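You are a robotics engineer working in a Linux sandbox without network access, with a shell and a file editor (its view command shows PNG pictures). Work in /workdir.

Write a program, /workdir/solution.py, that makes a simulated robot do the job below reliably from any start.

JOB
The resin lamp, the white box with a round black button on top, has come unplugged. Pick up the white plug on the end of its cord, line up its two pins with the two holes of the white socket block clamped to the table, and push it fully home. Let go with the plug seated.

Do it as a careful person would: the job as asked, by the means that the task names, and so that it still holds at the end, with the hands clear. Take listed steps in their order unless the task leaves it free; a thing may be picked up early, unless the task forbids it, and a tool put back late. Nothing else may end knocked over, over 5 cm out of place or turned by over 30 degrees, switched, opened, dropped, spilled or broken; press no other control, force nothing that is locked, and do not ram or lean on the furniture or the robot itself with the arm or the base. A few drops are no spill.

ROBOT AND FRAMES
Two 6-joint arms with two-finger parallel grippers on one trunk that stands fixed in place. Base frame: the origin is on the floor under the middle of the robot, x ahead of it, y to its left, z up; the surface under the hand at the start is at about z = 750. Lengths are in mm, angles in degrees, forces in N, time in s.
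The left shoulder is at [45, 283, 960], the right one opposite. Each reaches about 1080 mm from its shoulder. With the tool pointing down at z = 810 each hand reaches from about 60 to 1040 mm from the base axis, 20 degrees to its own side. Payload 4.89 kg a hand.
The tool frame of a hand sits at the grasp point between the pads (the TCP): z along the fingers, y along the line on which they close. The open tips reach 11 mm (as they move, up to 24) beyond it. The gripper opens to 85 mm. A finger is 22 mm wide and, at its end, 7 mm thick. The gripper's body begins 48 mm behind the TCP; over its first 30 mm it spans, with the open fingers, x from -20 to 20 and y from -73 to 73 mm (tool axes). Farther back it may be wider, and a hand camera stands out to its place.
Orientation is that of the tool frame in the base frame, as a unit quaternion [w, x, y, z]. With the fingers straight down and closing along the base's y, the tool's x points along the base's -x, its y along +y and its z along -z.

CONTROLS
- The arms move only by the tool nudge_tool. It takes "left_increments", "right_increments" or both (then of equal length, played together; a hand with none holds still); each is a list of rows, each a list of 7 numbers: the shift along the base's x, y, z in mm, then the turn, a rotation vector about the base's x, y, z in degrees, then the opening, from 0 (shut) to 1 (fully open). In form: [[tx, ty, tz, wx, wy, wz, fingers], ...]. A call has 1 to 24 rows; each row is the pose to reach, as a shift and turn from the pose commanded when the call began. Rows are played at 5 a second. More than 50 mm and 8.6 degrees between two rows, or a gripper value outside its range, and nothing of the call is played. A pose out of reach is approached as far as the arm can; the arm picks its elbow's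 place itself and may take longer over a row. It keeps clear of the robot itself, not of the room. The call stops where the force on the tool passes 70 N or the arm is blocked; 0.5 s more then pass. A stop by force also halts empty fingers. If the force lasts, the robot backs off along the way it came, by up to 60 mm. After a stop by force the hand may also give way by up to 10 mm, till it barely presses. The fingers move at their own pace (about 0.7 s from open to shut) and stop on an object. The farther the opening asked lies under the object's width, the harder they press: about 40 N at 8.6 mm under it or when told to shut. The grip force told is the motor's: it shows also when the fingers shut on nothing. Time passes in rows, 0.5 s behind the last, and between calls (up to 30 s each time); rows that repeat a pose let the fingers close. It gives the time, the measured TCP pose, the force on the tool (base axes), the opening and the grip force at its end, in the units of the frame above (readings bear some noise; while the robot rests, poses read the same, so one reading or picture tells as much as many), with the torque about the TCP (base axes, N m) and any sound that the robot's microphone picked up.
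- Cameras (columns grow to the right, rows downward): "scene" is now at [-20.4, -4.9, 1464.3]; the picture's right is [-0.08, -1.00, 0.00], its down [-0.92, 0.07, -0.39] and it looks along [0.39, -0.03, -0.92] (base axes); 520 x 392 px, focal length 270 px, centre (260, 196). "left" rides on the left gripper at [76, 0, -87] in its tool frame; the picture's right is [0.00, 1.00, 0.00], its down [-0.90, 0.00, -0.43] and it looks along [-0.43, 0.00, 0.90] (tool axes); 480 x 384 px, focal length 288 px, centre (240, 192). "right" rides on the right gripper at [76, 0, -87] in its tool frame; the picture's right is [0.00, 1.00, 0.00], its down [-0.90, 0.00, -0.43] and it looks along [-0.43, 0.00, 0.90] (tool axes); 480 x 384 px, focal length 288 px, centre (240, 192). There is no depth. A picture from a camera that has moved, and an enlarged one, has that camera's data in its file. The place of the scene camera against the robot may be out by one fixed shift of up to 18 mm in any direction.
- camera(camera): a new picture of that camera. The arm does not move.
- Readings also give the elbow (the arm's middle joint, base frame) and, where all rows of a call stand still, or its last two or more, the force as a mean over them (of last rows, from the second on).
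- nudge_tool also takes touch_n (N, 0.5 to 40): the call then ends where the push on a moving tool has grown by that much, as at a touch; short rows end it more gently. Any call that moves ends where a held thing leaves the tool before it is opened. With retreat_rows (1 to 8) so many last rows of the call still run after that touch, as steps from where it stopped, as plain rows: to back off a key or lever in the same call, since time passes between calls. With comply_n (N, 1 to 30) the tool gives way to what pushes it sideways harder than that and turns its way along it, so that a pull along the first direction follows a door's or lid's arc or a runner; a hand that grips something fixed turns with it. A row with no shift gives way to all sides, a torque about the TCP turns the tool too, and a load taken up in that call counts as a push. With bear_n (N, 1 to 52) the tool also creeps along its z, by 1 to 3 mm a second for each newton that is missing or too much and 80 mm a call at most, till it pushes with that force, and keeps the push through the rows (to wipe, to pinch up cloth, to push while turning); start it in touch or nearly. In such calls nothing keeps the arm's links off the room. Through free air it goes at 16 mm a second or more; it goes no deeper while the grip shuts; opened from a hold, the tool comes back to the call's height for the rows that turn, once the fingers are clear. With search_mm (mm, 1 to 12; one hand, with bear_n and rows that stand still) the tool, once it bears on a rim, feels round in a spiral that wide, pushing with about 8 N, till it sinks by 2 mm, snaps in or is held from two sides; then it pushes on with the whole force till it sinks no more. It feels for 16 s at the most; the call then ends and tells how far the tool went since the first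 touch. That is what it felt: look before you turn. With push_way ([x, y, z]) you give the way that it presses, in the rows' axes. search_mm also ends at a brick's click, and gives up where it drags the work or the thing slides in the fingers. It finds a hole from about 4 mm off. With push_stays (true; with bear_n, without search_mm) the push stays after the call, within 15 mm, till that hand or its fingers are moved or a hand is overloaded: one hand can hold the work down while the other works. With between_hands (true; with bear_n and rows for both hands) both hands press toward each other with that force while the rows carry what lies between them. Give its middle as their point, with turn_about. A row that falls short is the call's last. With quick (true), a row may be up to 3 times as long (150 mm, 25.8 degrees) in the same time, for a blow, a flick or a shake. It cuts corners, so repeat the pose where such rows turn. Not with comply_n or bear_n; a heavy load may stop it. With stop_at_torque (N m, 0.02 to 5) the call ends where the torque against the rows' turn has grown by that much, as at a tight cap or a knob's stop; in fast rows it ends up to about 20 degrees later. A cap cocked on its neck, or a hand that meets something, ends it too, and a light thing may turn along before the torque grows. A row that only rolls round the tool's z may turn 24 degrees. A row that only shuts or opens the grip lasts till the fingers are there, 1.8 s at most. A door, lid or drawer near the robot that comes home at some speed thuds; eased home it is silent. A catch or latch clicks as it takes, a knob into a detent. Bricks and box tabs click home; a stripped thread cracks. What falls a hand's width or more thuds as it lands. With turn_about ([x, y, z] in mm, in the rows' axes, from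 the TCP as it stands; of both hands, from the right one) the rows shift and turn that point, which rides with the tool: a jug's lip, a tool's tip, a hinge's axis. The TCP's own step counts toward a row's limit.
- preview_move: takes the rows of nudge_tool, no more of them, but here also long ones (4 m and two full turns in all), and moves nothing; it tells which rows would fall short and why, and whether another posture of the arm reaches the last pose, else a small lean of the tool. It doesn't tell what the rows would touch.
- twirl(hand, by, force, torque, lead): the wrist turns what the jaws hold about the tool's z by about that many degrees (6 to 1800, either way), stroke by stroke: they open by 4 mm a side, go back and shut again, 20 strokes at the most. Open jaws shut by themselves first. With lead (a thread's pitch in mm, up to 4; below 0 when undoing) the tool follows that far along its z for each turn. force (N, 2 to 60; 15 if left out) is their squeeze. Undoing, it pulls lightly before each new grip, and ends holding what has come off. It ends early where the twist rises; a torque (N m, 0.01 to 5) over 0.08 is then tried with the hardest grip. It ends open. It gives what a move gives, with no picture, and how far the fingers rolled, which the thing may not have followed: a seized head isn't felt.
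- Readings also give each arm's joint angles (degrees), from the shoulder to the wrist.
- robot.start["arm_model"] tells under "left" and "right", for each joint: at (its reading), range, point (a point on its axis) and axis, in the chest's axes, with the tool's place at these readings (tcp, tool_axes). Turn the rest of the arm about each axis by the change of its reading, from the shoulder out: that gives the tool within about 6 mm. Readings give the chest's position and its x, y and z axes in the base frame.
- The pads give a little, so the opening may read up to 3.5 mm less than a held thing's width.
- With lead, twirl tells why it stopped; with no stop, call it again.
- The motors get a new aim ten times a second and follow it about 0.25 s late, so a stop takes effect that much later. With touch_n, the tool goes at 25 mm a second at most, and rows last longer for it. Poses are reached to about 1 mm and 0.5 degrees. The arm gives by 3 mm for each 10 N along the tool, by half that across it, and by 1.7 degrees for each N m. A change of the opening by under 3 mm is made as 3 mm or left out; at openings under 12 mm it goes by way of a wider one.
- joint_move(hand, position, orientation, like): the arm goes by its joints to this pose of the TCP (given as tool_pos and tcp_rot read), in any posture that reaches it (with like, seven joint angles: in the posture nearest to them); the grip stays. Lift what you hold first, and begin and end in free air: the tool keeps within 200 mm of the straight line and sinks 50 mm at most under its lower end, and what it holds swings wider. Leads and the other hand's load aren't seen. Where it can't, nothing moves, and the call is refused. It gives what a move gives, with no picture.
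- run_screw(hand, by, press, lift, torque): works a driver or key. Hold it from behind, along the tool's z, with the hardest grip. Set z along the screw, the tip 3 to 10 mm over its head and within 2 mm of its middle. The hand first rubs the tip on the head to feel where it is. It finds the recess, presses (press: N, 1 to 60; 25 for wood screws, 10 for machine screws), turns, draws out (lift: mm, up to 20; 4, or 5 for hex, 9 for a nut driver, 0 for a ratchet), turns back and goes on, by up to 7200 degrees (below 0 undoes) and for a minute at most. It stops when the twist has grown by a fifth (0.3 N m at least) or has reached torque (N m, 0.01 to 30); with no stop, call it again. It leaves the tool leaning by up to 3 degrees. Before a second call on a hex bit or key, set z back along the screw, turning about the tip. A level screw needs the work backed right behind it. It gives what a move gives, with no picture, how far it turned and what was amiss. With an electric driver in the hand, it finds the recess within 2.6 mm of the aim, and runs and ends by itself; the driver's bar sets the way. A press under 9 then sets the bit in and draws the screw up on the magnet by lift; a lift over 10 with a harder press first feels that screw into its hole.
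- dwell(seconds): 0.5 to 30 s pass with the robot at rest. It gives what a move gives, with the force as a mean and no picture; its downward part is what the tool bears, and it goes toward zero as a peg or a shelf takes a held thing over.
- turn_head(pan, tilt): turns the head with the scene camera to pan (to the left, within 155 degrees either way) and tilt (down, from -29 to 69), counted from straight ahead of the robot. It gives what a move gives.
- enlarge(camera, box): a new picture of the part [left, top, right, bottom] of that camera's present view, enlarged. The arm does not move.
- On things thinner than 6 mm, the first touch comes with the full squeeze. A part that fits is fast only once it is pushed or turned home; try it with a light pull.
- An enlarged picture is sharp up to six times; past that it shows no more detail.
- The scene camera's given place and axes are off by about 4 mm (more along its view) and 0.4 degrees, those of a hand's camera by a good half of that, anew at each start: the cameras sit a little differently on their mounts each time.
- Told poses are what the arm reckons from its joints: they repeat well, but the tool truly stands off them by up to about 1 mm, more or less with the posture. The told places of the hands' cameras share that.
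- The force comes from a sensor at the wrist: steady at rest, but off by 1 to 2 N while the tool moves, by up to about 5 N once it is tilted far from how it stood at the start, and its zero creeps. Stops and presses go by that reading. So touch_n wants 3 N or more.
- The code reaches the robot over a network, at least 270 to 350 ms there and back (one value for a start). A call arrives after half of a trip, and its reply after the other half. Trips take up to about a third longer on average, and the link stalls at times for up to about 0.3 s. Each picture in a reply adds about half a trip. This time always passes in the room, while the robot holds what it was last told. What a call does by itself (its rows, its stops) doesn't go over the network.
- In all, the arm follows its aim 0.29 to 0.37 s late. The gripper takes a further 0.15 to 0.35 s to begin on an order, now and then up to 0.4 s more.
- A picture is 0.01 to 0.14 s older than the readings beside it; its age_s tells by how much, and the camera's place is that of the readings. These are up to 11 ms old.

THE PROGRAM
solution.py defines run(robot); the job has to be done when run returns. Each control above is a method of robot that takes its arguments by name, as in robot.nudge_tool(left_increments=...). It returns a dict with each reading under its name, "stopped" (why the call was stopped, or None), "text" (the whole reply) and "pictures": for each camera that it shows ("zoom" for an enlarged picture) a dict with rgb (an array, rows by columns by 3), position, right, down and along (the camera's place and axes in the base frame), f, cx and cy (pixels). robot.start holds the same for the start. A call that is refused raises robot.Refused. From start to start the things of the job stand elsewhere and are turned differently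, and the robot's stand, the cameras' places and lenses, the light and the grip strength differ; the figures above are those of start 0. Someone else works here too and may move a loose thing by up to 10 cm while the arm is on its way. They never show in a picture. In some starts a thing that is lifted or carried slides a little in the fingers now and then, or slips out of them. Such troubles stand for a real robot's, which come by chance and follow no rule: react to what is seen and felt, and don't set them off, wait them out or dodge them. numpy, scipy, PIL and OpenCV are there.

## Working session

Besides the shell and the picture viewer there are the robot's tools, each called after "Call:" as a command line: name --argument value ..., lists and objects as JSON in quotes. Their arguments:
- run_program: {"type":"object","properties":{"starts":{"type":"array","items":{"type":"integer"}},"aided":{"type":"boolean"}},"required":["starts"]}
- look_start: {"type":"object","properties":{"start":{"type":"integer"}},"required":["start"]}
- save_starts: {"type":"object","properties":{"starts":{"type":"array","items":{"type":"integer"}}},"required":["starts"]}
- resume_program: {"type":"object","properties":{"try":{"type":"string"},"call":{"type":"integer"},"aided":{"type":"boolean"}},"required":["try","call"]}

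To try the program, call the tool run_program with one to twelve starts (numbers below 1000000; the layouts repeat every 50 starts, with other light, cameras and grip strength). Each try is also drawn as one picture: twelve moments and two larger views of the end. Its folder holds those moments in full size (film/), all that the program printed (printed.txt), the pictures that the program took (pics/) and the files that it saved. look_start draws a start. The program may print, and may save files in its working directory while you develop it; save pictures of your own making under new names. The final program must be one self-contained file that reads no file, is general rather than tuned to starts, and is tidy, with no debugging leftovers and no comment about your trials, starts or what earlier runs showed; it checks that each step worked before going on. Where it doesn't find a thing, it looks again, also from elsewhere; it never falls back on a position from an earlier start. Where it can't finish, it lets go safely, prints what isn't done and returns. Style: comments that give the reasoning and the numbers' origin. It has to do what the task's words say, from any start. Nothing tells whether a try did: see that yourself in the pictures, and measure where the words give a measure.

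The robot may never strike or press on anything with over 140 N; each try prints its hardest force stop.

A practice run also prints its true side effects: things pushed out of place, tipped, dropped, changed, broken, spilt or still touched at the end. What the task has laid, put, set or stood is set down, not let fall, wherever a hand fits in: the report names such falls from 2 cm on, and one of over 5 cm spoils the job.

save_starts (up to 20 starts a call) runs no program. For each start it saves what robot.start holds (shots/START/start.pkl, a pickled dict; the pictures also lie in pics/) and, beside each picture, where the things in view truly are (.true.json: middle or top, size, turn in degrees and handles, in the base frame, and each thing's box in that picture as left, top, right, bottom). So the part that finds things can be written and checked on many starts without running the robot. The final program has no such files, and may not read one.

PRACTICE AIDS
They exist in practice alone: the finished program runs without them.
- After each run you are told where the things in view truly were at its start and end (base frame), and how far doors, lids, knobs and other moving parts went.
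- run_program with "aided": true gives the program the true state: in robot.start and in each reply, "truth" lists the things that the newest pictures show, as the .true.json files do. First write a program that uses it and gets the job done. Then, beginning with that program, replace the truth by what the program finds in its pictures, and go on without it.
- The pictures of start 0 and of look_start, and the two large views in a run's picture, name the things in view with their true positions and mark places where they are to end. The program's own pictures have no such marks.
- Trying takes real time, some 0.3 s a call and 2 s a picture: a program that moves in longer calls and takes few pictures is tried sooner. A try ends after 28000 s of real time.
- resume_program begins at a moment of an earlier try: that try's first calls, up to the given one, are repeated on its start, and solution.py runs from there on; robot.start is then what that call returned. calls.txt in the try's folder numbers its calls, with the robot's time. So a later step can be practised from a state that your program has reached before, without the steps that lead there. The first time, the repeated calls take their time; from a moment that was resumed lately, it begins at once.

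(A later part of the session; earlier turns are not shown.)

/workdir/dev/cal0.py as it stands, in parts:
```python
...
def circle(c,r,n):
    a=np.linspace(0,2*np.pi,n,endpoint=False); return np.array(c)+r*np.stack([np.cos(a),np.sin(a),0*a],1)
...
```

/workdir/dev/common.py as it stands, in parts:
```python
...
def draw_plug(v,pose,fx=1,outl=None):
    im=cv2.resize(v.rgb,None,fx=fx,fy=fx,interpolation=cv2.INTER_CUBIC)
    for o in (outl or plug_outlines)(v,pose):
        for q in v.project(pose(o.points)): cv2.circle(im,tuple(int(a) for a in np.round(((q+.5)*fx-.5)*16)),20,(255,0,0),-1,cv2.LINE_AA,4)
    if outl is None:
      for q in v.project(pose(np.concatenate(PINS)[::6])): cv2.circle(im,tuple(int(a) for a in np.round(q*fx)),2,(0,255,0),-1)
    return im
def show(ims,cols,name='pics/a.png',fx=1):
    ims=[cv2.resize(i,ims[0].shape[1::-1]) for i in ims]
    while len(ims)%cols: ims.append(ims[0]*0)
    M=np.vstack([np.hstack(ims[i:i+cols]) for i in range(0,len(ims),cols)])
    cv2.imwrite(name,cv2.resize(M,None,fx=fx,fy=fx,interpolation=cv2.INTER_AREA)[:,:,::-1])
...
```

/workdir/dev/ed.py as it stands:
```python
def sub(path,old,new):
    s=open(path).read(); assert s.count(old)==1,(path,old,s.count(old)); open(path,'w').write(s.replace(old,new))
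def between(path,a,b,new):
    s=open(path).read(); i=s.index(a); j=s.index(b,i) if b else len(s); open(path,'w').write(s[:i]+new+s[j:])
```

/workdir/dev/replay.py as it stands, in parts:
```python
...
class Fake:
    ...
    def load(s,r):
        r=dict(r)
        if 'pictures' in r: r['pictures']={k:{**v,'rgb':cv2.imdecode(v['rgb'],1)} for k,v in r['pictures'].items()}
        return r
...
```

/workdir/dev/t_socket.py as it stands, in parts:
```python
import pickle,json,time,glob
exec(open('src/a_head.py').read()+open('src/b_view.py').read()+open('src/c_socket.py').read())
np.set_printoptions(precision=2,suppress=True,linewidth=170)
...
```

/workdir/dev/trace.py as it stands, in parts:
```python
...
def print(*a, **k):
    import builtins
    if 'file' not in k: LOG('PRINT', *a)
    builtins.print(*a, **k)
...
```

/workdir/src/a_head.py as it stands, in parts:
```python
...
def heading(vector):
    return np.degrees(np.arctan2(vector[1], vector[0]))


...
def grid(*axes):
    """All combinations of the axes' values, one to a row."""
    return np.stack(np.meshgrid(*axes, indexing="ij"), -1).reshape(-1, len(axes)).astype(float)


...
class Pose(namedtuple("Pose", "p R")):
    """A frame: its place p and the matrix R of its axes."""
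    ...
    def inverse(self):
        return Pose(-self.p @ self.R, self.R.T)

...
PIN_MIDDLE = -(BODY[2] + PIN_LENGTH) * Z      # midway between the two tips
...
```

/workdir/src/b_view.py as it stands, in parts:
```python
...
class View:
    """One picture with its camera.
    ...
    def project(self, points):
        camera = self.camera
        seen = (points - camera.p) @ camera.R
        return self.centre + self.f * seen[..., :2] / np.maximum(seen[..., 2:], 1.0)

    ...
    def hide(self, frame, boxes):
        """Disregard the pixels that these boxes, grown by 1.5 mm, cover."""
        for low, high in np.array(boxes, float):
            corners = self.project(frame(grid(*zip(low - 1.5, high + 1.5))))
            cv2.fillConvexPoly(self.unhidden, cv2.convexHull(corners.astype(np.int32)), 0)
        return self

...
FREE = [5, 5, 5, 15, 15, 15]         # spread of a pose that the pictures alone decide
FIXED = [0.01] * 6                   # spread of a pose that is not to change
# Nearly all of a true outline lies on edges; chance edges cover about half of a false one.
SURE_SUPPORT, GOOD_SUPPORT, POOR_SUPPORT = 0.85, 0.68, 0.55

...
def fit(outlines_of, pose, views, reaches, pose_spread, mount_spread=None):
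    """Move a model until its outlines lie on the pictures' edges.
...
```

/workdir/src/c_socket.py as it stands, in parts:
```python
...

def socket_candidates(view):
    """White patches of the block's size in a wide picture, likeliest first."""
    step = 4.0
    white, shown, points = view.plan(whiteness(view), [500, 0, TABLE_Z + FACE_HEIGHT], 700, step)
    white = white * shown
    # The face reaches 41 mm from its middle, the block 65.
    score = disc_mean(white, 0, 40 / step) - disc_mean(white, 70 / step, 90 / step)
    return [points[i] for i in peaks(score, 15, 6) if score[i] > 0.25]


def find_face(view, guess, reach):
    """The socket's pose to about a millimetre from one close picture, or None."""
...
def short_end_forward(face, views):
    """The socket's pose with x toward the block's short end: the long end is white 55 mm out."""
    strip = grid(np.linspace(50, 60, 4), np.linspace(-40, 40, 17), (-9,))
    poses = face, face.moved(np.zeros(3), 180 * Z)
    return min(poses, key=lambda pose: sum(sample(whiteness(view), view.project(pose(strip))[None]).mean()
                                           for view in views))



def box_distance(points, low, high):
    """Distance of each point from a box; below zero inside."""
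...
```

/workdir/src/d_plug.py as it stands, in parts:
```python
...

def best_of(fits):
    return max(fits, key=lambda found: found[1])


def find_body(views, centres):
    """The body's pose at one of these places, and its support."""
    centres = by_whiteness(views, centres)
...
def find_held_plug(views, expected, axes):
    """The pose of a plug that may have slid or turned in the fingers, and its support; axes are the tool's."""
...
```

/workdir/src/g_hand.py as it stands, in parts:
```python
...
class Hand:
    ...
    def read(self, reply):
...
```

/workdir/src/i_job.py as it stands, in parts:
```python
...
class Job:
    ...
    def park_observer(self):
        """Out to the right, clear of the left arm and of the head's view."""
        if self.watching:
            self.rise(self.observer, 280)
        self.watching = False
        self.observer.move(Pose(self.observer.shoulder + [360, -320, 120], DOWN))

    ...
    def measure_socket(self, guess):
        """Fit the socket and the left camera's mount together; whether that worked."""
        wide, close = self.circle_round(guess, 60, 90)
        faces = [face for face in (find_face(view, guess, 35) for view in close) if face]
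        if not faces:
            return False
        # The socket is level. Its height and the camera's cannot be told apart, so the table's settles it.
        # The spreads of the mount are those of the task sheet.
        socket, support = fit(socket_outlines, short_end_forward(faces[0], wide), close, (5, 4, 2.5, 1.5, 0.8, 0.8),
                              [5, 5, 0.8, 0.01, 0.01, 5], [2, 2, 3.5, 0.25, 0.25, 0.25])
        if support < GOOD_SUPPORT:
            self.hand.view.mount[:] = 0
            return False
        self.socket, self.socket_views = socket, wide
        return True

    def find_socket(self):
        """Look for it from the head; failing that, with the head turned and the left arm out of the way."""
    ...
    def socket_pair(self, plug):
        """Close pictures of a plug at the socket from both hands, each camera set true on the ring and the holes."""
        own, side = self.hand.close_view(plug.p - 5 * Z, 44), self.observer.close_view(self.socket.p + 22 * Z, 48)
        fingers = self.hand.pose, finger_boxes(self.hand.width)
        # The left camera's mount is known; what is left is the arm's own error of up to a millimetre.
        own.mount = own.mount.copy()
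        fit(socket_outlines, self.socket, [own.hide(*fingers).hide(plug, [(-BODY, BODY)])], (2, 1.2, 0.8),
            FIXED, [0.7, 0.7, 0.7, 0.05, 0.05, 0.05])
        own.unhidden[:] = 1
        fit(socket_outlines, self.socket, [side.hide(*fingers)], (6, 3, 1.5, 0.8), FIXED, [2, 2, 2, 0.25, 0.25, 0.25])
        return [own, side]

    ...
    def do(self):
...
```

View /workdir/pics/a.png

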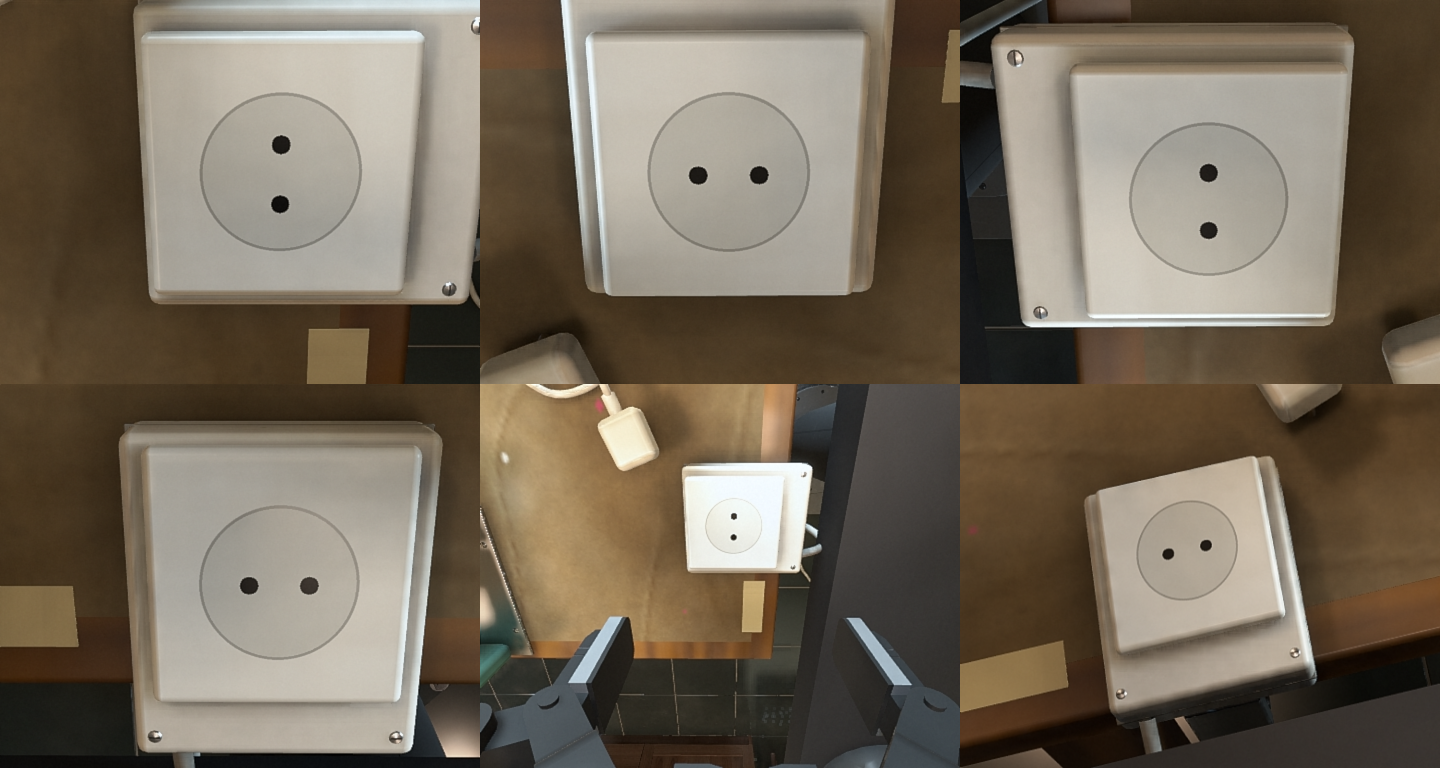

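```bash
cd /workdir && cat > dev/t_40.py <<'E'
exec(open('dev/common.py').read())
def pic(path):
    d=json.load(open(path+'.json')); d['rgb']=cv2.imread(path+'.png')[:,:,::-1].copy(); return d
F='runs/027_start40/pics/'
m=np.zeros(6)
close=[View(pic(F+n),m) for n in ('006_zoom','011_zoom','014_zoom','018_zoom')]
g=np.array([255,60,793.])
faces=[find_face(v,g,35) for v in close]
for f in faces: print(f and (f.p,heading(f.R[:,0])))
s,sup=fit(socket_outlines,faces[0],close,(5,4,2.5,1.5,.8,.8),[5,5,.8,.01,.01,5],[2,2,3.5,.25,.25,.25])
print(s.p,heading(s.R[:,0]),sup,m)
show([draw_plug(v,s,1,socket_outlines) for v in close],2)
m[:]=0
s,sup=fit(socket_outlines,Pose(np.mean([f.p for f in faces],0),faces[0].R),close,(5,4,2.5,1.5,.8,.8),[5,5,.8,.01,.01,5],[2,2,3.5,.25,.25,.25])
print(s.p,heading(s.R[:,0]),sup,m)
E
python dev/t_40.py; grep -h "socket True\|socket False" runs/*/trace.txt | sed 's/.*mount//' | tr -d '[]' | python -c "
import sys,numpy as np
a=np.array([[float(x) for x in l.split()] for l in sys.stdin]); print(len(a)); print(a.std(0), np.abs(a).max(0))"; grep -c "socket False" runs/*/trace.txt | grep -v ":0"
```

```text
(array([248.5,  59.5, 793. ]), np.float64(0.0))
(array([253. ,  67.5, 793. ]), np.float64(0.0))
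(array([261.5,  63. , 793. ]), np.float64(0.0))
(array([257. ,  54.5, 793. ]), np.float64(0.0))
[252.4   60.34 792.86] -0.5458923331284026 0.31860318779945374 [-2.79  1.02 -1.41 -0.05 -0.21 -0.04]
[255.01  61.07 792.74] -0.13225442189968162 1.0 [-4.86  1.44 -1.34 -0.12 -0.33 -0.19]
78
[1.08166234 1.13678844 2.78638443 0.10939587 0.10114401 0.06557288] [2.7 2.9 7.  0.2 0.3 0.2]
```

View /workdir/pics/a.png

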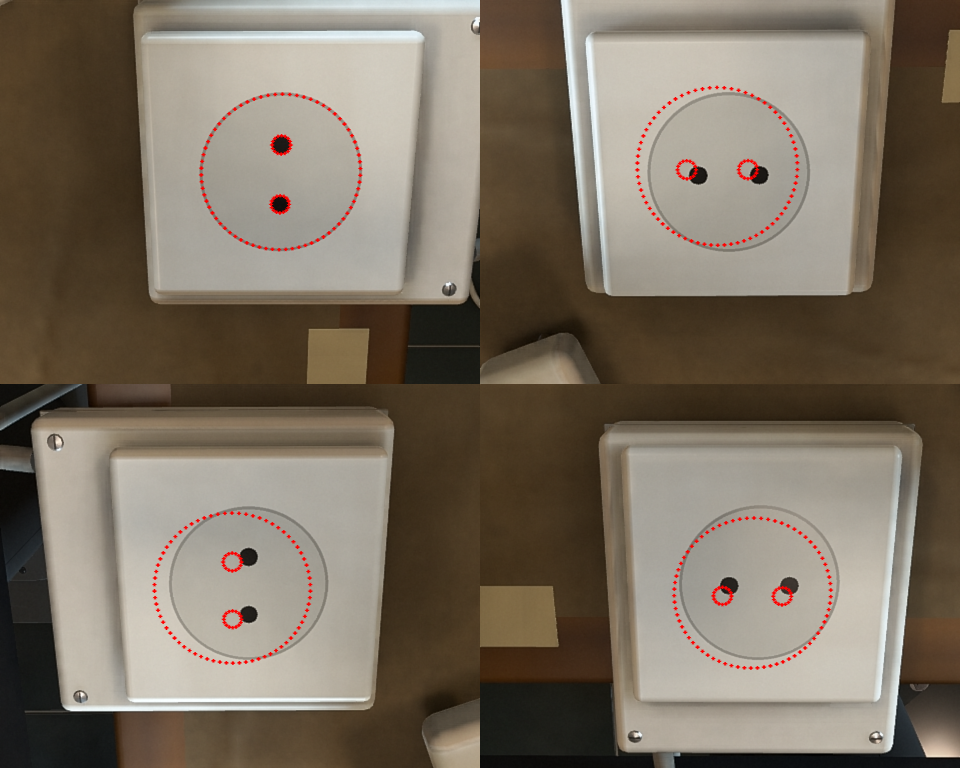

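```bash
cd /workdir && cp -r src src_v026 && grep -h "fit socket_outlines" runs/01[5-9]*/trace.txt runs/02*/trace.txt | awk '{print $4}' | python -c "
import sys,numpy as np
a=np.array([float(l) for l in sys.stdin]); print(len(a), np.percentile(a,[0,1,5,25,50,75,100]))"; grep -m2 "fit socket_outlines" runs/025_*/trace.txt; ls runs/*/replies.pkl | wc -l; nproc; grep -n "def measure_socket" -A18 src/i_job.py | head -5; ls src
```

```text
419 [0.    0.    0.52  0.725 0.89  0.96  1.   ]
runs/025_start204/trace.txt: 101.4   fit socket_outlines 0.99 [-0.  0.  0.] [-1.9 -2.6 -4.4  0.1 -0.1  0.1]
runs/025_start204/trace.txt: 104.7   fit socket_outlines 0.9 [-0.  0. -0.] [-2.1 -2.1 -4.7  0.2 -0.1  0.2]
runs/025_start207/trace.txt: 105.5   fit socket_outlines 0.89 [-0.  0. -0.] [-0.5  0.3 -1.9 -0.1 -0.   0.1]
runs/025_start207/trace.txt: 108.6   fit socket_outlines 0.89 [-0. -0. -0.] [-0.5  0.7 -2.   0.  -0.1  0.2]
runs/025_start211/trace.txt: 116.6   fit socket_outlines 0.95 [ 0. -0. -0.] [ 0.7  1.7 -0.1 -0.1  0.1 -0. ]
runs/025_start211/trace.txt: 119.3   fit socket_outlines 0.9 [ 0. -0. -0.] [ 0.7  1.9  0.2 -0.   0.  -0. ]
runs/025_start219/trace.txt: 175.8   fit socket_outlines 0.95 [-0.  0. -0.] [-1.2  1.7 -3.3 -0.2 -0.1 -0. ]
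runs/025_start219/trace.txt: 178.2   fit socket_outlines 0.89 [ 0.  0. -0.] [-1.2  2.1 -3.8 -0.2 -0.1 -0. ]
runs/025_start224/trace.txt: 126.9   fit socket_outlines 0.97 [-0. -0.  0.] [-0.  -1.3  1.1  0.1  0.   0. ]
runs/025_start224/trace.txt: 129.3   fit socket_outlines 0.89 [ 0. -0.  0.] [ 0.  -1.2  1.6  0.1  0.   0. ]
runs/025_start319/trace.txt: 180.5   fit socket_outlines 0.96 [ 0.  0. -0.] [ 1.9  1.  -0.8 -0.   0.1 -0. ]
runs/025_start319/trace.txt: 183.0   fit socket_outlines 0.92 [ 0. -0. -0.] [ 1.9  1.5 -0.9  0.   0.2 -0. ]
75
2
67:    def measure_socket(self, guess):
68-        """Fit the socket and the left camera's mount together; whether that worked."""
69-        wide, close = self.circle_round(guess, 60, 90)
70-        faces = [face for face in (find_face(view, guess, 35) for view in close) if face]
71-        if not faces:
a_head.py
b_view.py
c_socket.py
d_plug.py
e_cord.py
f_room.py
g_hand.py
h_plan.py
i_job.py
```

```bash
cd /workdir && grep "fit socket_outlines" runs/01[5-9]*/trace.txt runs/02*/trace.txt | awk '$5<0.66' | cut -c1-130 | head -70
```

```text
runs/015_start0/trace.txt:  99.5   fit socket_outlines 0.0 [0. 0. 0.] [ 0.7  0.3  1.4  0.2 -0.  -0. ]
runs/015_start0/trace.txt: 115.6   fit socket_outlines 0.56 [ 0. -0.  0.] [ 1.1  0.4  0.8 -0.3  0.1 -0. ]
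runs/015_start11/trace.txt: 134.7   fit socket_outlines 0.6 [ 0. -0.  0.] [ 1.1  1.  -1.4 -0.1  0.1  0. ]
runs/015_start11/trace.txt: 149.4   fit socket_outlines 0.6 [-0. -0.  0.] [ 1.1  1.1 -0.8 -0.1  0.1  0.1]
runs/015_start12/trace.txt: 200.7   fit socket_outlines 0.6 [-0.  0. -0.] [-1.8 -0.9  0.  -0.  -0.1  0. ]
runs/015_start12/trace.txt: 215.7   fit socket_outlines 0.51 [ 0. -0.  0.] [-1.8 -0.7  0.6  0.  -0.1  0. ]
runs/015_start14/trace.txt: 106.4   fit socket_outlines 0.6 [-0. -0.  0.] [-1.2 -0.4  0.1  0.2 -0.   0.2]
runs/015_start14/trace.txt: 114.1   fit socket_outlines 0.63 [-0.  0. -0.] [-1.3 -0.4 -0.   0.2 -0.   0.2]
runs/015_start14/trace.txt: 128.3   fit socket_outlines 0.56 [-0. -0.  0.] [-1.3 -0.3  0.6  0.3  0.   0.2]
runs/015_start6/trace.txt: 136.6   fit socket_outlines 0.52 [ 0. -0.  0.] [ 1.9  0.7 -1.2  0.3  0.2 -0. ]
runs/015_start7/trace.txt: 113.7   fit socket_outlines 0.58 [-0. -0.  0.] [-0.6 -1.7  0.6 -0.1  0.1  0.1]
runs/015_start8/trace.txt: 107.2   fit socket_outlines 0.55 [-0. -0.  0.] [ 0.   2.7  7.6 -0.1  0.1  0.2]
runs/015_start9/trace.txt: 131.4   fit socket_outlines 0.61 [-0. -0. -0.] [-1.6 -0.7 -0.3  0.3 -0.1  0.1]
runs/016_start62/trace.txt: 123.2   fit socket_outlines 0.54 [-0. -0. -0.] [-1.8  0.1 -3.6  0.4 -0.2  0. ]
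runs/016_start65/trace.txt: 121.7   fit socket_outlines 0.54 [ 0. -0.  0.] [ 1.6  1.  -1.  -0.1  0.1 -0.1]
runs/016_start66/trace.txt: 122.8   fit socket_outlines 0.53 [ 0. -0.  0.] [-1.1  1.5  1.7  0.2 -0.2 -0.1]
runs/016_start67/trace.txt: 139.7   fit socket_outlines 0.59 [-0.  0. -0.] [-1.1  0.8 -2.9 -0.1 -0.1 -0.1]
runs/016_start67/trace.txt: 154.7   fit socket_outlines 0.51 [ 0. -0. -0.] [-1.1  1.  -2.5 -0.  -0.1 -0.1]
runs/016_start69/trace.txt: 101.8   fit socket_outlines 0.0 [0. 0. 0.] [-0.7 -1.  -7.   0.1 -0.1 -0. ]
runs/016_start69/trace.txt: 104.4   fit socket_outlines 0.0 [0. 0. 0.] [-0.7 -1.  -7.   0.1 -0.1 -0. ]
runs/016_start69/trace.txt: 108.0   fit socket_outlines 0.0 [0. 0. 0.] [-0.7 -1.  -7.   0.1 -0.1 -0. ]
runs/016_start69/trace.txt: 115.9   fit socket_outlines 0.54 [-0. -0.  0.] [-0.3  0.5  1.3  0.   0.  -0.1]
runs/016_start70/trace.txt: 112.0   fit socket_outlines 0.54 [-0. -0.  0.] [-1.   1.2 -0.4 -0.1 -0.   0.1]
runs/016_start71/trace.txt: 181.0   fit socket_outlines 0.56 [-0. -0.  0.] [-0.4 -0.6  0.7  0.2 -0.  -0. ]
runs/016_start72/trace.txt:  96.6   fit socket_outlines 0.0 [0. 0. 0.] [-0.8 -1.5  3.5  0.   0.   0. ]
runs/016_start72/trace.txt: 107.9   fit socket_outlines 0.63 [-0. -0.  0.] [-1.1 -1.8  3.5  0.   0.   0. ]
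runs/016_start72/trace.txt: 111.5   fit socket_outlines 0.59 [-0. -0.  0.] [-1.  -2.   3.5  0.   0.   0. ]
runs/016_start72/trace.txt: 119.7   fit socket_outlines 0.54 [-0. -0.  0.] [ 0.5 -1.9 -1.2  0.1  0.2  0.4]
runs/016_start73/trace.txt:  96.5   fit socket_outlines 0.0 [0. 0. 0.] [-0.4  0.4  4.8  0.1 -0.1 -0.1]
runs/016_start73/trace.txt: 114.8   fit socket_outlines 0.5 [ 0. -0.  0.] [-0.   3.6  2.4  0.2  0.  -0. ]
runs/016_start75/trace.txt: 123.7   fit socket_outlines 0.54 [-0. -0.  0.] [-1.6  0.7 -3.  -0.1 -0.1  0.1]
runs/016_start77/trace.txt:  93.4   fit socket_outlines 0.0 [0. 0. 0.] [ 0.7  0.  -6.1  0.   0.   0. ]
runs/016_start77/trace.txt: 109.9   fit socket_outlines 0.63 [ 0. -0. -0.] [ 0.6  0.3 -6.1 -0.   0.   0. ]
runs/016_start77/trace.txt: 118.2   fit socket_outlines 0.6 [ 0. -0. -0.] [-2.3  0.8 -1.2  0.2 -0.1 -0.2]
runs/016_start78/trace.txt: 124.5   fit socket_outlines 0.55 [-0. -0.  0.] [ 1.4 -0.   1.6  0.1  0.1 -0.2]
runs/018_start50/trace.txt: 210.7   fit socket_outlines 0.59 [-0. -0.  0.] [-1.2 -0.2  5.8  0.1 -0.   0.1]
runs/018_start52/trace.txt: 215.3   fit socket_outlines 0.52 [-0. -0.  0.] [-0.   0.8 -0.3  0.1  0.1  0.1]
runs/018_start53/trace.txt: 198.3   fit socket_outlines 0.58 [-0. -0.  0.] [-0.5 -0.   3.  -0.1 -0.1 -0.1]
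runs/018_start56/trace.txt: 396.1   fit socket_outlines 0.49 [-0. -0.  0.] [ 0.4  1.2 -3.2 -0.1 -0.1 -0.3]
runs/018_start58/trace.txt: 209.5   fit socket_outlines 0.58 [-0. -0.  0.] [ 0.5  1.8  0.6 -0.  -0.  -0.2]
runs/018_start58/trace.txt: 222.7   fit socket_outlines 0.56 [-0. -0.  0.] [ 0.5  1.9  1.1  0.  -0.  -0.2]
runs/020_start54/trace.txt: 223.4   fit socket_outlines 0.56 [ 0. -0.  0.] [ 0.6 -0.9 -1.  -0.   0.1  0.1]
runs/020_start55/trace.txt: 198.3   fit socket_outlines 0.53 [-0. -0.  0.] [-0.6 -0.4 -0.9  0.1 -0.1  0.1]
runs/020_start55/trace.txt: 206.2   fit socket_outlines 0.47 [-0. -0.  0.] [-0.7 -0.5 -0.4  0.1 -0.1  0. ]
runs/020_start56/trace.txt: 340.7   fit socket_outlines 0.56 [-0. -0.  0.] [ 0.6  1.2 -3.2 -0.1 -0.1 -0.3]
runs/020_start57/trace.txt: 193.1   fit socket_outlines 0.55 [-0. -0.  0.] [-2.   3.8  2.1  0.1 -0.1  0.1]
runs/020_start59/trace.txt: 209.4   fit socket_outlines 0.54 [-0. -0.  0.] [-0.7 -0.3 -0.9  0.1 -0.1 -0.1]
runs/020_start60/trace.txt: 267.4   fit socket_outlines 0.54 [ 0. -0. -0.] [ 1.9  2.9 -3.1 -0.   0.1 -0.2]
runs/022_start0/trace.txt: 233.1   fit socket_outlines 0.59 [-0. -0.  0.] [ 1.   0.6  0.1 -0.2  0.1  0. ]
runs/022_start10/trace.txt: 198.4   fit socket_outlines 0.51 [-0. -0.  0.] [-1.3  0.9 -1.9  0.1 -0.   0.2]
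runs/022_start19/trace.txt: 414.7   fit socket_outlines 0.65 [-0. -0.  0.] [-3.5  0.5  1.7  0.  -0.2  0.2]
runs/022_start19/trace.txt: 518.8   fit socket_outlines 0.57 [ 0. -0.  0.] [-3.4 -0.1  2.2 -0.1 -0.2  0.2]
runs/022_start2/trace.txt: 115.1   fit socket_outlines 0.59 [-0. -0.  0.] [-1.8  1.7 -0.5 -0.1 -0.1  0. ]
runs/022_start2/trace.txt: 201.3   fit socket_outlines 0.48 [ 0. -0.  0.] [-2.2  1.8 -0.4 -0.1 -0.   0.1]
runs/022_start26/trace.txt: 312.4   fit socket_outlines 0.57 [ 0. -0.  0.] [1.4 2.  2.4 0.  0.5 0.3]
runs/022_start5/trace.txt: 307.1   fit socket_outlines 0.53 [-0. -0.  0.] [1.1 1.3 5.8 0.2 0.1 0.1]
runs/023_start104/trace.txt: 122.6   fit socket_outlines 0.62 [-0.  0. -0.] [1.1 2.6 1.4 0.  0.2 0. ]
runs/023_start104/trace.txt: 137.7   fit socket_outlines 0.53 [-0. -0.  0.] [1.1 2.7 1.9 0.1 0.2 0.1]
runs/023_start105/trace.txt: 129.1   fit socket_outlines 0.56 [-0. -0.  0.] [-4.5  0.2  1.8  0.   0.   0.3]
runs/023_start110/trace.txt: 127.9   fit socket_outlines 0.52 [ 0. -0. -0.] [ 0.6  3.   2.6  0.2  0.  -0. ]
runs/023_start113/trace.txt: 119.1   fit socket_outlines 0.53 [-0. -0.  0.] [-1.3 -1.7 -1.   0.  -0.1 -0. ]
runs/023_start118/trace.txt: 147.8   fit socket_outlines 0.48 [ 0. -0.  0.] [-1.6  2.7  4.9  0.1 -0.1  0.2]
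runs/023_start119/trace.txt: 124.8   fit socket_outlines 0.62 [-0. -0.  0.] [ 0.3  0.3  1.9  0.1  0.1 -0. ]
runs/023_start124/trace.txt: 142.5   fit socket_outlines 0.54 [ 0. -0.  0.] [-0.9  1.4  1.2 -0.2 -0.1 -0. ]
runs/023_start126/trace.txt: 126.0   fit socket_outlines 0.5 [-0. -0.  0.] [1.6 1.5 5.4 0.  0.2 0.2]
runs/023_start129/trace.txt: 127.6   fit socket_outlines 0.59 [-0. -0.  0.] [0.1 2.  6.1 0.1 0.1 0.1]
runs/023_start169/trace.txt: 303.8   fit socket_outlines 0.61 [-0. -0.  0.] [-1.1  1.5  1.8  0.  -0.1  0. ]
runs/024_start205/trace.txt: 132.7   fit socket_outlines 0.59 [-0. -0. -0.] [-0.6 -0.  -0.2  0.  -0.1  0. ]
runs/024_start210/trace.txt: 142.8   fit socket_outlines 0.63 [-0. -0.  0.] [-0.3  0.2 -0.7 -0.   0.3  0.1]
runs/024_start210/trace.txt: 152.2   fit socket_outlines 0.52 [-0. -0.  0.] [-0.3  0.3 -0.2 -0.   0.3  0.1]
```

```bash
cd /workdir && python - <<'E'
exec(open('dev/ed.py').read())
sub('src/c_socket.py','''def socket_candidates(view):''','''def fit_mount(views, socket, pose_spread):
    """Fit the mount of the views' camera on the socket; returns the socket's pose and its support."""
    mount, fits = views[0].mount, []
    first_mount = mount.copy()
    # A camera may sit farther off than the search for edges reaches. So a mount
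    # that is still unknown is also tried 7 mm to each side of the told place.
    sides = (0,) if mount.any() else (0, -7, 7)
    for shift in grid(sides, sides):
        mount[:] = first_mount + np.pad(shift, (0, 4))
        pose, support = fit(socket_outlines, socket, views, (5, 4, 2.5, 1.5, 0.8, 0.8), pose_spread, MOUNT_SPREAD)
        fits.append((pose, support, mount.copy()))
        if support > SURE_SUPPORT:
            break
    pose, support, mount[:] = best_of(fits)
    return pose, support


def socket_candidates(view):''')
sub('src/b_view.py','''FIXED = [0.01] * 6                   # spread of a pose that is not to change
''','''FIXED = [0.01] * 6                   # spread of a pose that is not to change
MOUNT_SPREAD = [2, 2, 3.5, 0.25, 0.25, 0.25]     # of a hand's camera, from the task sheet
''')
sub('src/d_plug.py','''def best_of(fits):
    return max(fits, key=lambda found: found[1])


''','')
s=open('src/b_view.py').read().rstrip('\n')
open('src/b_view.py','w').write(s+'''


def best_of(fits):
    return max(fits, key=lambda found: found[1])
''')
between('src/i_job.py','''        # The socket is level. Its height''','''        if support < GOOD_SUPPORT:
            self.hand.view.mount''','''        # The camera's error turns with the hand, so the views err to all sides of the true place.
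        face = Pose(np.median([face.p for face in faces], 0), faces[0].R)
        # The socket is level. Its height and the camera's cannot be told apart, so the table's settles it.
        socket, support = fit_mount(close, short_end_forward(face, wide), [5, 5, 0.8, 0.01, 0.01, 5])
''')
sub('src/i_job.py','''        fit(socket_outlines, self.socket, [side.hide(*fingers)], (6, 3, 1.5, 0.8), FIXED, [2, 2, 2, 0.25, 0.25, 0.25])
''','''        fit_mount([side.hide(*fingers)], self.socket, FIXED)
''')
sub('src/c_socket.py','''for view in views))



def box_distance''','''for view in views))


def box_distance''')
E
diff -r src_v026 src
```

```text
diff -r src_v026/b_view.py src/b_view.py
110a111
> MOUNT_SPREAD = [2, 2, 3.5, 0.25, 0.25, 0.25]     # of a hand's camera, from the task sheet
191a193,195
> 
> def best_of(fits):
>     return max(fits, key=lambda found: found[1])
diff -r src_v026/c_socket.py src/c_socket.py
15a16,32
> def fit_mount(views, socket, pose_spread):
>     """Fit the mount of the views' camera on the socket; returns the socket's pose and its support."""
>     mount, fits = views[0].mount, []
>     first_mount = mount.copy()
>     # A camera may sit farther off than the search for edges reaches. So a mount
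>     # that is still unknown is also tried 7 mm to each side of the told place.
>     sides = (0,) if mount.any() else (0, -7, 7)
>     for shift in grid(sides, sides):
>         mount[:] = first_mount + np.pad(shift, (0, 4))
>         pose, support = fit(socket_outlines, socket, views, (5, 4, 2.5, 1.5, 0.8, 0.8), pose_spread, MOUNT_SPREAD)
>         fits.append((pose, support, mount.copy()))
>         if support > SURE_SUPPORT:
>             break
>     pose, support, mount[:] = best_of(fits)
>     return pose, support
> 
> 
57d73
< 
diff -r src_v026/d_plug.py src/d_plug.py
129,132d128
< def best_of(fits):
<     return max(fits, key=lambda found: found[1])
< 
< 
diff -r src_v026/i_job.py src/i_job.py
72a73,74
>         # The camera's error turns with the hand, so the views err to all sides of the true place.
>         face = Pose(np.median([face.p for face in faces], 0), faces[0].R)
74,76c76
<         # The spreads of the mount are those of the task sheet.
<         socket, support = fit(socket_outlines, short_end_forward(faces[0], wide), close, (5, 4, 2.5, 1.5, 0.8, 0.8),
<                               [5, 5, 0.8, 0.01, 0.01, 5], [2, 2, 3.5, 0.25, 0.25, 0.25])
---
>         socket, support = fit_mount(close, short_end_forward(face, wide), [5, 5, 0.8, 0.01, 0.01, 5])
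139c139
<         fit(socket_outlines, self.socket, [side.hide(*fingers)], (6, 3, 1.5, 0.8), FIXED, [2, 2, 2, 0.25, 0.25, 0.25])
---
>         fit_mount([side.hide(*fingers)], self.socket, FIXED)
```

```bash
cd /workdir && cat > dev/t_mount.py <<'E'
"""python dev/t_mount.py SRC folder...: replay with the hand cameras' told places shifted; compare what is measured."""
import sys,pickle,glob,time,os
os.environ['OMP_NUM_THREADS']='1'; os.environ['OPENBLAS_NUM_THREADS']='1'
exec(''.join(open(f).read() for f in sorted(glob.glob(sys.argv[1]+'/*.py'))))
cv2.setNumThreads(1)
np.set_printoptions(precision=1,suppress=True,linewidth=170)
class End(BaseException): pass
class Fake:
    class Refused(Exception): pass
    def __init__(s,L,off): s.L=L; s.i=0; s.off=off; s.start=s.load(s.L[0][2],{})
    def load(s,r,kw):
        r=dict(r)
        if 'pictures' in r:
            P={}
            for k,v in r['pictures'].items():
                v={**v,'rgb':cv2.imdecode(v['rgb'],1)}; c=kw['camera'] if k=='zoom' else k
                if c in s.off: v['position']=np.array(v['position'])+s.off[c]@np.array([v['right'],v['down'],v['along']])
                P[k]=v
            r['pictures']=P
        return r
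    def __getattr__(s,name):
        def call(**kw):
            s.i+=1
            if s.i>=len(s.L) or s.L[s.i][0]!=name: raise End()
            return s.load(s.L[s.i][2],s.L[s.i][1])
        return call
def measure(L,off):
    """socket, and at each later pair of socket pictures the pins' tips"""
    j=Job(Fake(L,off)); out={}
    try: j.park_observer(); j.find_socket()
    except (End,Trouble): return None
    if j.robot.i>16: return None
    return j
def side_test(L,j,base):
    """first two side looks, with the held pose that the base replay had"""
    res=[]
    for i,held,width in base:
        j.robot.i=i; j.hand.read(L[i][2] if 'left_tool_pos' in L[i][2] else None); j.observer.read(L[i][2])
        exp=j.hand.pose@held
        p,sup=find_held_plug(j.socket_pair(exp),exp,j.hand.pose.R); res.append(np.r_[j.socket.inverse()(p(PIN_MIDDLE)),sup])
    return np.array(res)
rng=np.random.default_rng(1)
for folder in sys.argv[2:]:
    L=pickle.load(open(folder+'/replies.pkl','rb'))
    cache=folder+'/base.pkl'
    if not os.path.exists(cache):
        j=Job(Fake(L,{})); base=[]; cg=Job.check_grip
        def spy(s,g):
            if s.watching: base.append((s.robot.i,tuple(s.held),s.hand.width))
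            cg(s,g)
        Job.check_grip=spy
        try: j.do()
        except (End,Trouble): pass
        Job.check_grip=cg; pickle.dump(base[:3],open(cache,'wb'))
    base=[(i,Pose(*h),w) for i,h,w in pickle.load(open(cache,'rb'))]
    if not base: print(folder,'no base'); continue
    j0=measure(L,{}); r0=side_test(L,j0,base); line=f'{folder[5:]:14s} {j0.socket.p} {r0[-1]} |'
    for size in (4,7,10):
        for rep in range(2):
            off={}
            for c in ('left','right'):
                a=rng.uniform(0,2*np.pi); off[c]=np.array([size*np.cos(a),size*np.sin(a),rng.uniform(-.7,.7)*size])
            j=measure(L,off)
            if j is None: line+=' LOST     '; continue
            r=side_test(L,j,base); line+=f' {np.linalg.norm(j.socket.p-j0.socket.p):.1f}/{np.linalg.norm((r-r0)[:,:3],axis=1).max():<5.1f}'
    print(line,flush=True)
E
F="$(ls -d runs/025_* runs/024_* runs/023_start1[01]*)"; time python dev/t_mount.py src_v026 $(echo $F | cut -d' ' -f1-2)
```

```text
runs/023_start104 no base
023_start105   [304.9 110.2 792.6] [ 0.2 -1.4  5.   0.8] | 0.1/0.1   0.2/9.0   LOST      0.2/3.5   LOST      LOST     
real	0m27.597s
user	0m27.312s
sys	0m0.219s
```

```bash
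cd /workdir && F="$(ls -d runs/025_* runs/024_* runs/023_start1[01]* | tr '\n' ' ')"; (python dev/t_mount.py src_v026 $F > /tmp/old.txt 2>&1 &) ; sleep 45; python dev/t_mount.py src $F > /tmp/new.txt 2>&1; sleep 20; echo OLD; grep -v Starting /tmp/old.txt; echo NEW; grep -v Starting /tmp/new.txt
```

```text
OLD
runs/023_start104 no base
023_start105   [304.9 110.2 792.6] [ 0.2 -1.4  5.   0.8] | 0.1/0.1   0.2/9.0   LOST      0.2/3.5   LOST      LOST     
023_start110   [304.3  60.1 792.7] [0.3 0.9 4.  1. ] | 0.1/0.1   0.1/0.1   LOST      0.1/0.1   LOST      LOST     
023_start113   [255.2  60.3 792.6] [-0.2 -1.7 -4.8  0.9] | 0.1/0.2   0.1/6.4   LOST      0.6/0.4   LOST      LOST     
023_start118   [255.1 110.4 792.9] [0.2 1.2 4.5 0.9] | 0.1/0.1   0.3/10.1  LOST      LOST      LOST      LOST     
runs/023_start119 no base
024_start205   [305.2 110.2 792.6] [ 0.  -2.6 -7.1  0.9] | 0.1/0.1   LOST      LOST      LOST      LOST      LOST     
024_start210   [305.5  59.2 793. ] [-0.  -1.3 -2.4  0.9] | 0.2/0.1   0.1/0.1   LOST      0.2/8.2   LOST      LOST     
024_start216   [305.2 110.5 792.9] [-0.  -1.8 -6.3  0.8] | 0.1/0.1   0.1/0.0   LOST      LOST      LOST      LOST     
024_start218   [254.2 109.9 792.8] [ 0.  -0.1 -7.   0.8] | 0.1/9.7   LOST      LOST      LOST      LOST      LOST     
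runs/024_start219 no base
024_start269   [305.5 110.2 792.9] [-0.3 -0.3 -6.5  0.9] | 0.1/0.1   0.2/0.1   LOST      LOST      LOST      LOST     
025_start204   [355.4 110.5 793.1] [-0.2  0.4  4.5  1. ] | 0.1/0.1   0.1/7.1   0.2/8.1   0.2/4.3   LOST      LOST     
025_start207   [304.7  10.2 792.9] [-0.4  0.7  4.   0.9] | 0.2/0.4   0.3/0.2   LOST      0.1/8.8   LOST      LOST     
025_start211   [254.6  10.2 792.7] [-0.  -1.3  4.8  0.8] | 0.1/0.2   0.2/0.3   LOST      0.2/0.4   LOST      LOST     
025_start219   [306.3 110.1 792.9] [-0.6 -0.6 -8.7  0.8] | 0.2/0.3   0.0/0.7   LOST      LOST      LOST      LOST     
025_start224   [254.9  60.1 793. ] [ 0.2 -1.6 -6.   0.8] | 0.1/0.1   0.2/0.2   LOST      LOST      LOST      LOST     
025_start319   [304.9 110.2 792.8] [ 0.3 -1.2 -6.8  0.9] | 0.1/2.6   0.2/0.2   LOST      LOST      LOST      LOST     
NEW
runs/023_start104 no base
023_start105   [304.9 110.2 792.6] [ 0.2 -1.4  5.   0.8] | 0.1/2.3   0.2/0.1   0.1/0.3   0.2/0.2   0.5/0.3   0.0/2.2  
023_start110   [304.3  60.1 792.7] [0.3 0.9 4.  1. ] | 0.1/0.0   0.1/0.1   0.4/0.2   0.1/0.1   LOST      0.1/0.1  
023_start113   [255.2  60.3 792.6] [-0.2 -1.7 -4.8  0.9] | 0.1/0.2   0.1/0.2   0.1/0.2   0.6/0.4   0.1/1.6   LOST     
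023_start118   [255.1 110.4 792.9] [0.2 1.3 4.5 0.9] | 0.1/0.1   0.3/0.4   0.2/3.1   0.1/3.2   0.1/1.1   0.6/0.3  
runs/023_start119 no base
024_start205   [305.2 110.2 792.6] [ 0.1 -2.6 -7.1  0.9] | 0.1/0.1   0.1/0.1   0.1/0.2   0.1/0.1   0.3/0.5   0.4/0.4  
024_start210   [305.5  59.2 793. ] [-0.  -1.3 -2.4  0.9] | 0.2/0.1   0.1/0.1   0.4/0.3   0.2/0.1   0.6/0.2   0.3/0.2  
024_start216   [305.2 110.5 792.9] [-0.  -1.8 -6.2  0.8] | 0.1/0.1   0.1/0.1   0.2/0.1   0.4/0.3   0.3/0.2   0.1/0.2  
024_start218   [254.2 109.9 792.8] [ 0.  -0.1 -7.1  0.8] | 0.1/0.1   0.1/2.7   0.0/0.2   0.0/0.0   0.2/0.2   0.1/0.1  
runs/024_start219 no base
024_start269   [305.5 110.2 792.9] [-0.3 -0.3 -6.5  0.9] | 0.1/0.1   0.2/0.1   0.1/0.3   0.4/0.2   0.0/0.1   0.3/0.1  
025_start204   [355.4 110.5 793.1] [-0.2  0.4  4.6  1. ] | 0.1/0.1   0.1/0.1   0.2/0.2   0.2/0.1   0.1/0.2   0.3/0.2  
025_start207   [304.7  10.2 792.9] [-0.4  0.7  4.   0.9] | 0.2/0.4   0.3/0.2   0.4/0.4   0.1/0.7   0.3/0.4   0.1/0.9  
025_start211   [254.6  10.2 792.7] [-0.  -1.3  4.8  0.8] | 0.1/0.2   0.2/0.3   0.1/0.2   0.2/0.4   0.4/0.2   0.1/0.3  
025_start219   [306.3 110.1 792.9] [-1.5 -0.4 -8.4  0.8] | 0.2/1.0   0.0/0.9   0.2/0.2   0.3/1.3   0.2/1.1   0.2/0.3  
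025_start224   [254.9  60.1 793. ] [ 0.2 -1.6 -6.   0.8] | 0.1/0.1   0.2/0.2   0.5/0.4   0.5/0.3   0.5/0.2   0.0/2.6  
025_start319   [304.9 110.2 792.8] [ 0.3 -1.2 -6.8  0.9] | 0.1/0.2   0.2/0.2   0.0/0.2   0.2/1.4   0.1/1.6   0.1/0.2  
```

```bash
cd /workdir && cat > dev/t_mount2.py <<'E'
import sys
src=open('dev/t_mount.py').read().split('rng=np.random')[0]; exec(src)
def draw(v,pose,outl,col=(255,0,0),im=None):
    im=v.rgb.copy() if im is None else im
    for o in outl(v,pose):
        for q in v.project(pose(o.points)): cv2.circle(im,tuple(int(a) for a in np.round(q*16)),16,col,-1,cv2.LINE_AA,4)
    return im
ims=[]; _fm=fit_mount; log=[]
def fit_mount(views,socket,spread):
    r=_fm(views,socket,spread); log.append((len(views),round(r[1],2),views[0].mount.copy(),draw(views[0],r[0],socket_outlines))); return r
rng=np.random.default_rng(1)
for folder in sys.argv[2:]:
    L=pickle.load(open(folder+'/replies.pkl','rb')); base=[(i,Pose(*h),w) for i,h,w in pickle.load(open(folder+'/base.pkl','rb'))]
    if not base: continue
    log.clear(); j0=measure(L,{}); r0=side_test(L,j0,base); l0=list(log)
    for size in (4,7,10):
        for rep in range(2):
            off={}
            for c in ('left','right'):
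                a=rng.uniform(0,2*np.pi); off[c]=np.array([size*np.cos(a),size*np.sin(a),rng.uniform(-.7,.7)*size])
            log.clear(); j=measure(L,off)
            if j is None: print(folder,'LOST',off['left'],[l[:3] for l in log]); continue
            r=side_test(L,j,base); e=np.linalg.norm((r-r0)[:,:3],axis=1)
            if e.max()>1.5:
                print(folder,off['right'],e,'\n',r-r0)
                for a,b in zip(l0[1:],log[1:]): print('   ',a[1],a[2],'|',b[1],b[2]+np.pad(off['right'],(0,3)))
                ims.append(log[1+e.argmax()][3])
ims=ims[:6]
while len(ims)%3: ims.append(ims[0]*0)
cv2.imwrite('pics/a.png',np.vstack([np.hstack(ims[i:i+3]) for i in range(0,len(ims),3)])[:,:,::-1])
E
python dev/t_mount2.py src $(ls -d runs/025_* runs/024_* runs/023_start1[01]*)
```

```text
runs/023_start105 [2.5 3.1 2.5] [0.1 2.3 0. ] 
 [[-0.  -0.1  0.1 -0. ]
 [ 0.   2.2 -0.6  0.1]
 [-0.  -0.   0.  -0. ]]
    0.94 [-3.5  0.   0.5 -0.  -0.2  0.2] | 0.94 [-2.7  0.4  0.4  0.  -0.3  0.2]
    0.88 [-3.9  0.1  0.8 -0.  -0.1  0.3] | 0.88 [-3.1  0.2  0.7  0.  -0.2  0.3]
    0.89 [-4.2  0.1  0.7 -0.  -0.1  0.3] | 0.89 [-3.4  0.1  0.7  0.  -0.2  0.3]
runs/023_start105 [-10.    0.9   6.7] [0.1 2.2 0.1] 
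 [[ 0.1 -0.1 -0.   0. ]
 [ 0.1  2.1 -0.6  0. ]
 [ 0.1 -0.1  0.  -0. ]]
    0.94 [-3.5  0.   0.5 -0.  -0.2  0.2] | 0.96 [-6.7 -0.1  0.9 -0.   0.4  0.1]
    0.88 [-3.9  0.1  0.8 -0.  -0.1  0.3] | 0.88 [-6.9  0.   0.9 -0.   0.4  0.1]
    0.89 [-4.2  0.1  0.7 -0.  -0.1  0.3] | 0.89 [-7.   0.1  0.8 -0.   0.4  0.1]
runs/023_start110 LOST [-6.3 -7.8  4.9] [(4, 0.34, array([ -3.9,   0.5, -11.9,  -0.1,   0.2,   0. ]))]
runs/023_start113 [2.2 9.8 2. ] [1.  0.9 1.6] 
 [[ 0.5 -0.1  0.9 -0.4]
 [ 0.5 -0.3  0.7 -0.3]
 [ 0.2  1.5 -0.4 -0.3]]
    1.0 [-1.2 -1.9 -2.2 -0.  -0.1  0. ] | 0.2 [-5.4 15.2  1.6  0.1 -0.   0. ]
    0.89 [-1.1 -1.9 -1.9 -0.  -0.1 -0. ] | 0.2 [-5.8 15.   1.2  0.2 -0.1  0. ]
    0.73 [-1.3 -1.9 -1.4 -0.  -0.1 -0. ] | 0.19 [-6.4 14.9  0.9  0.1 -0.1  0. ]
runs/023_start113 LOST [ 3.4 -9.4  6.5] []
runs/023_start118 [ 0.8 -7.  -2.8] [0.3 2.  3.1] 
 [[-0.  -0.3  0.1 -0. ]
 [ 0.1  1.9 -0.6 -0. ]
 [ 0.1  3.  -0.8 -0. ]]
    0.96 [-1.4  1.8  3.6 -0.  -0.1  0.1] | 0.96 [-1.2  1.8  3.5 -0.  -0.1  0.1]
    0.88 [-1.5  2.4  4.1  0.  -0.1  0.1] | 0.88 [-1.3  2.3  4.1  0.1 -0.1  0.2]
    0.92 [-1.5  2.5  3.9  0.1 -0.1  0.2] | 0.92 [-1.3  2.4  4.   0.1 -0.1  0.2]
runs/023_start118 [ 3.2 -6.2 -3.3] [0.4 2.  3.2] 
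 [[-0.1 -0.4  0.2 -0. ]
 [ 0.1  1.9 -0.6 -0. ]
 [ 0.1  3.1 -0.8 -0. ]]
    0.96 [-1.4  1.8  3.6 -0.  -0.1  0.1] | 0.96 [-0.4  2.   3.4  0.  -0.3  0.1]
    0.88 [-1.5  2.4  4.1  0.  -0.1  0.1] | 0.88 [-0.5  2.4  4.   0.1 -0.3  0.2]
    0.92 [-1.5  2.5  3.9  0.1 -0.1  0.2] | 0.92 [-0.5  2.5  3.9  0.1 -0.3  0.2]
runs/024_start218 [-2.9  2.7  0. ] [0.2 0.1 2.7] 
 [[ 0.  -0.2  0.1 -0. ]
 [ 0.  -0.1  0.1 -0. ]
 [-0.1 -2.5  0.9 -0. ]]
    0.97 [-0.9  1.5  1.  -0.1 -0.1  0. ] | 0.97 [-1.9  1.9  0.8 -0.   0.1 -0. ]
    0.9 [-0.9  1.8  1.3 -0.  -0.1  0. ] | 0.88 [-1.8  1.9  1.2  0.   0.  -0. ]
    0.69 [-0.9  1.7  1.9 -0.  -0.1  0.1] | 0.69 [-1.8  1.8  1.9 -0.   0.   0. ]
runs/025_start224 [-2.1  9.8  4.5] [1.6 2.6 1.6] 
 [[-0.1 -1.5 -0.7 -0.3]
 [ 0.2 -2.6 -0.2 -0.3]
 [ 0.3  1.5  0.3 -0.3]]
    0.97 [-0.  -1.4  1.3  0.1  0.   0. ] | 0.19 [ 5.   4.4  5.2 -0.1  0.   0. ]
    0.89 [ 0.  -1.3  1.6  0.1  0.   0. ] | 0.2 [ 5.3  4.5  5.3 -0.1  0.   0. ]
    0.73 [-0.1 -1.3  2.5  0.1  0.   0. ] | 0.13 [ 5.1  3.5  4.7 -0.1  0.   0. ]
runs/025_start319 [ 4.6  8.9 -0.2] [1.6 0.2 0.3] 
 [[-0.  -1.5  0.5  0. ]
 [-0.   0.   0.2  0. ]
 [-0.1 -0.3  0.1 -0. ]]
    0.96 [ 1.9  1.1 -0.9 -0.   0.1 -0. ] | 0.95 [ 3.3  1.5 -1.2  0.  -0.1  0. ]
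    0.92 [ 1.9  1.5 -0.9  0.   0.2 -0. ] | 0.92 [ 3.2  1.7 -1.   0.1 -0.1  0. ]
    0.73 [ 2.   1.7 -0.8  0.1  0.1 -0. ] | 0.72 [ 3.3  1.8 -0.8  0.1 -0.1  0.1]
```

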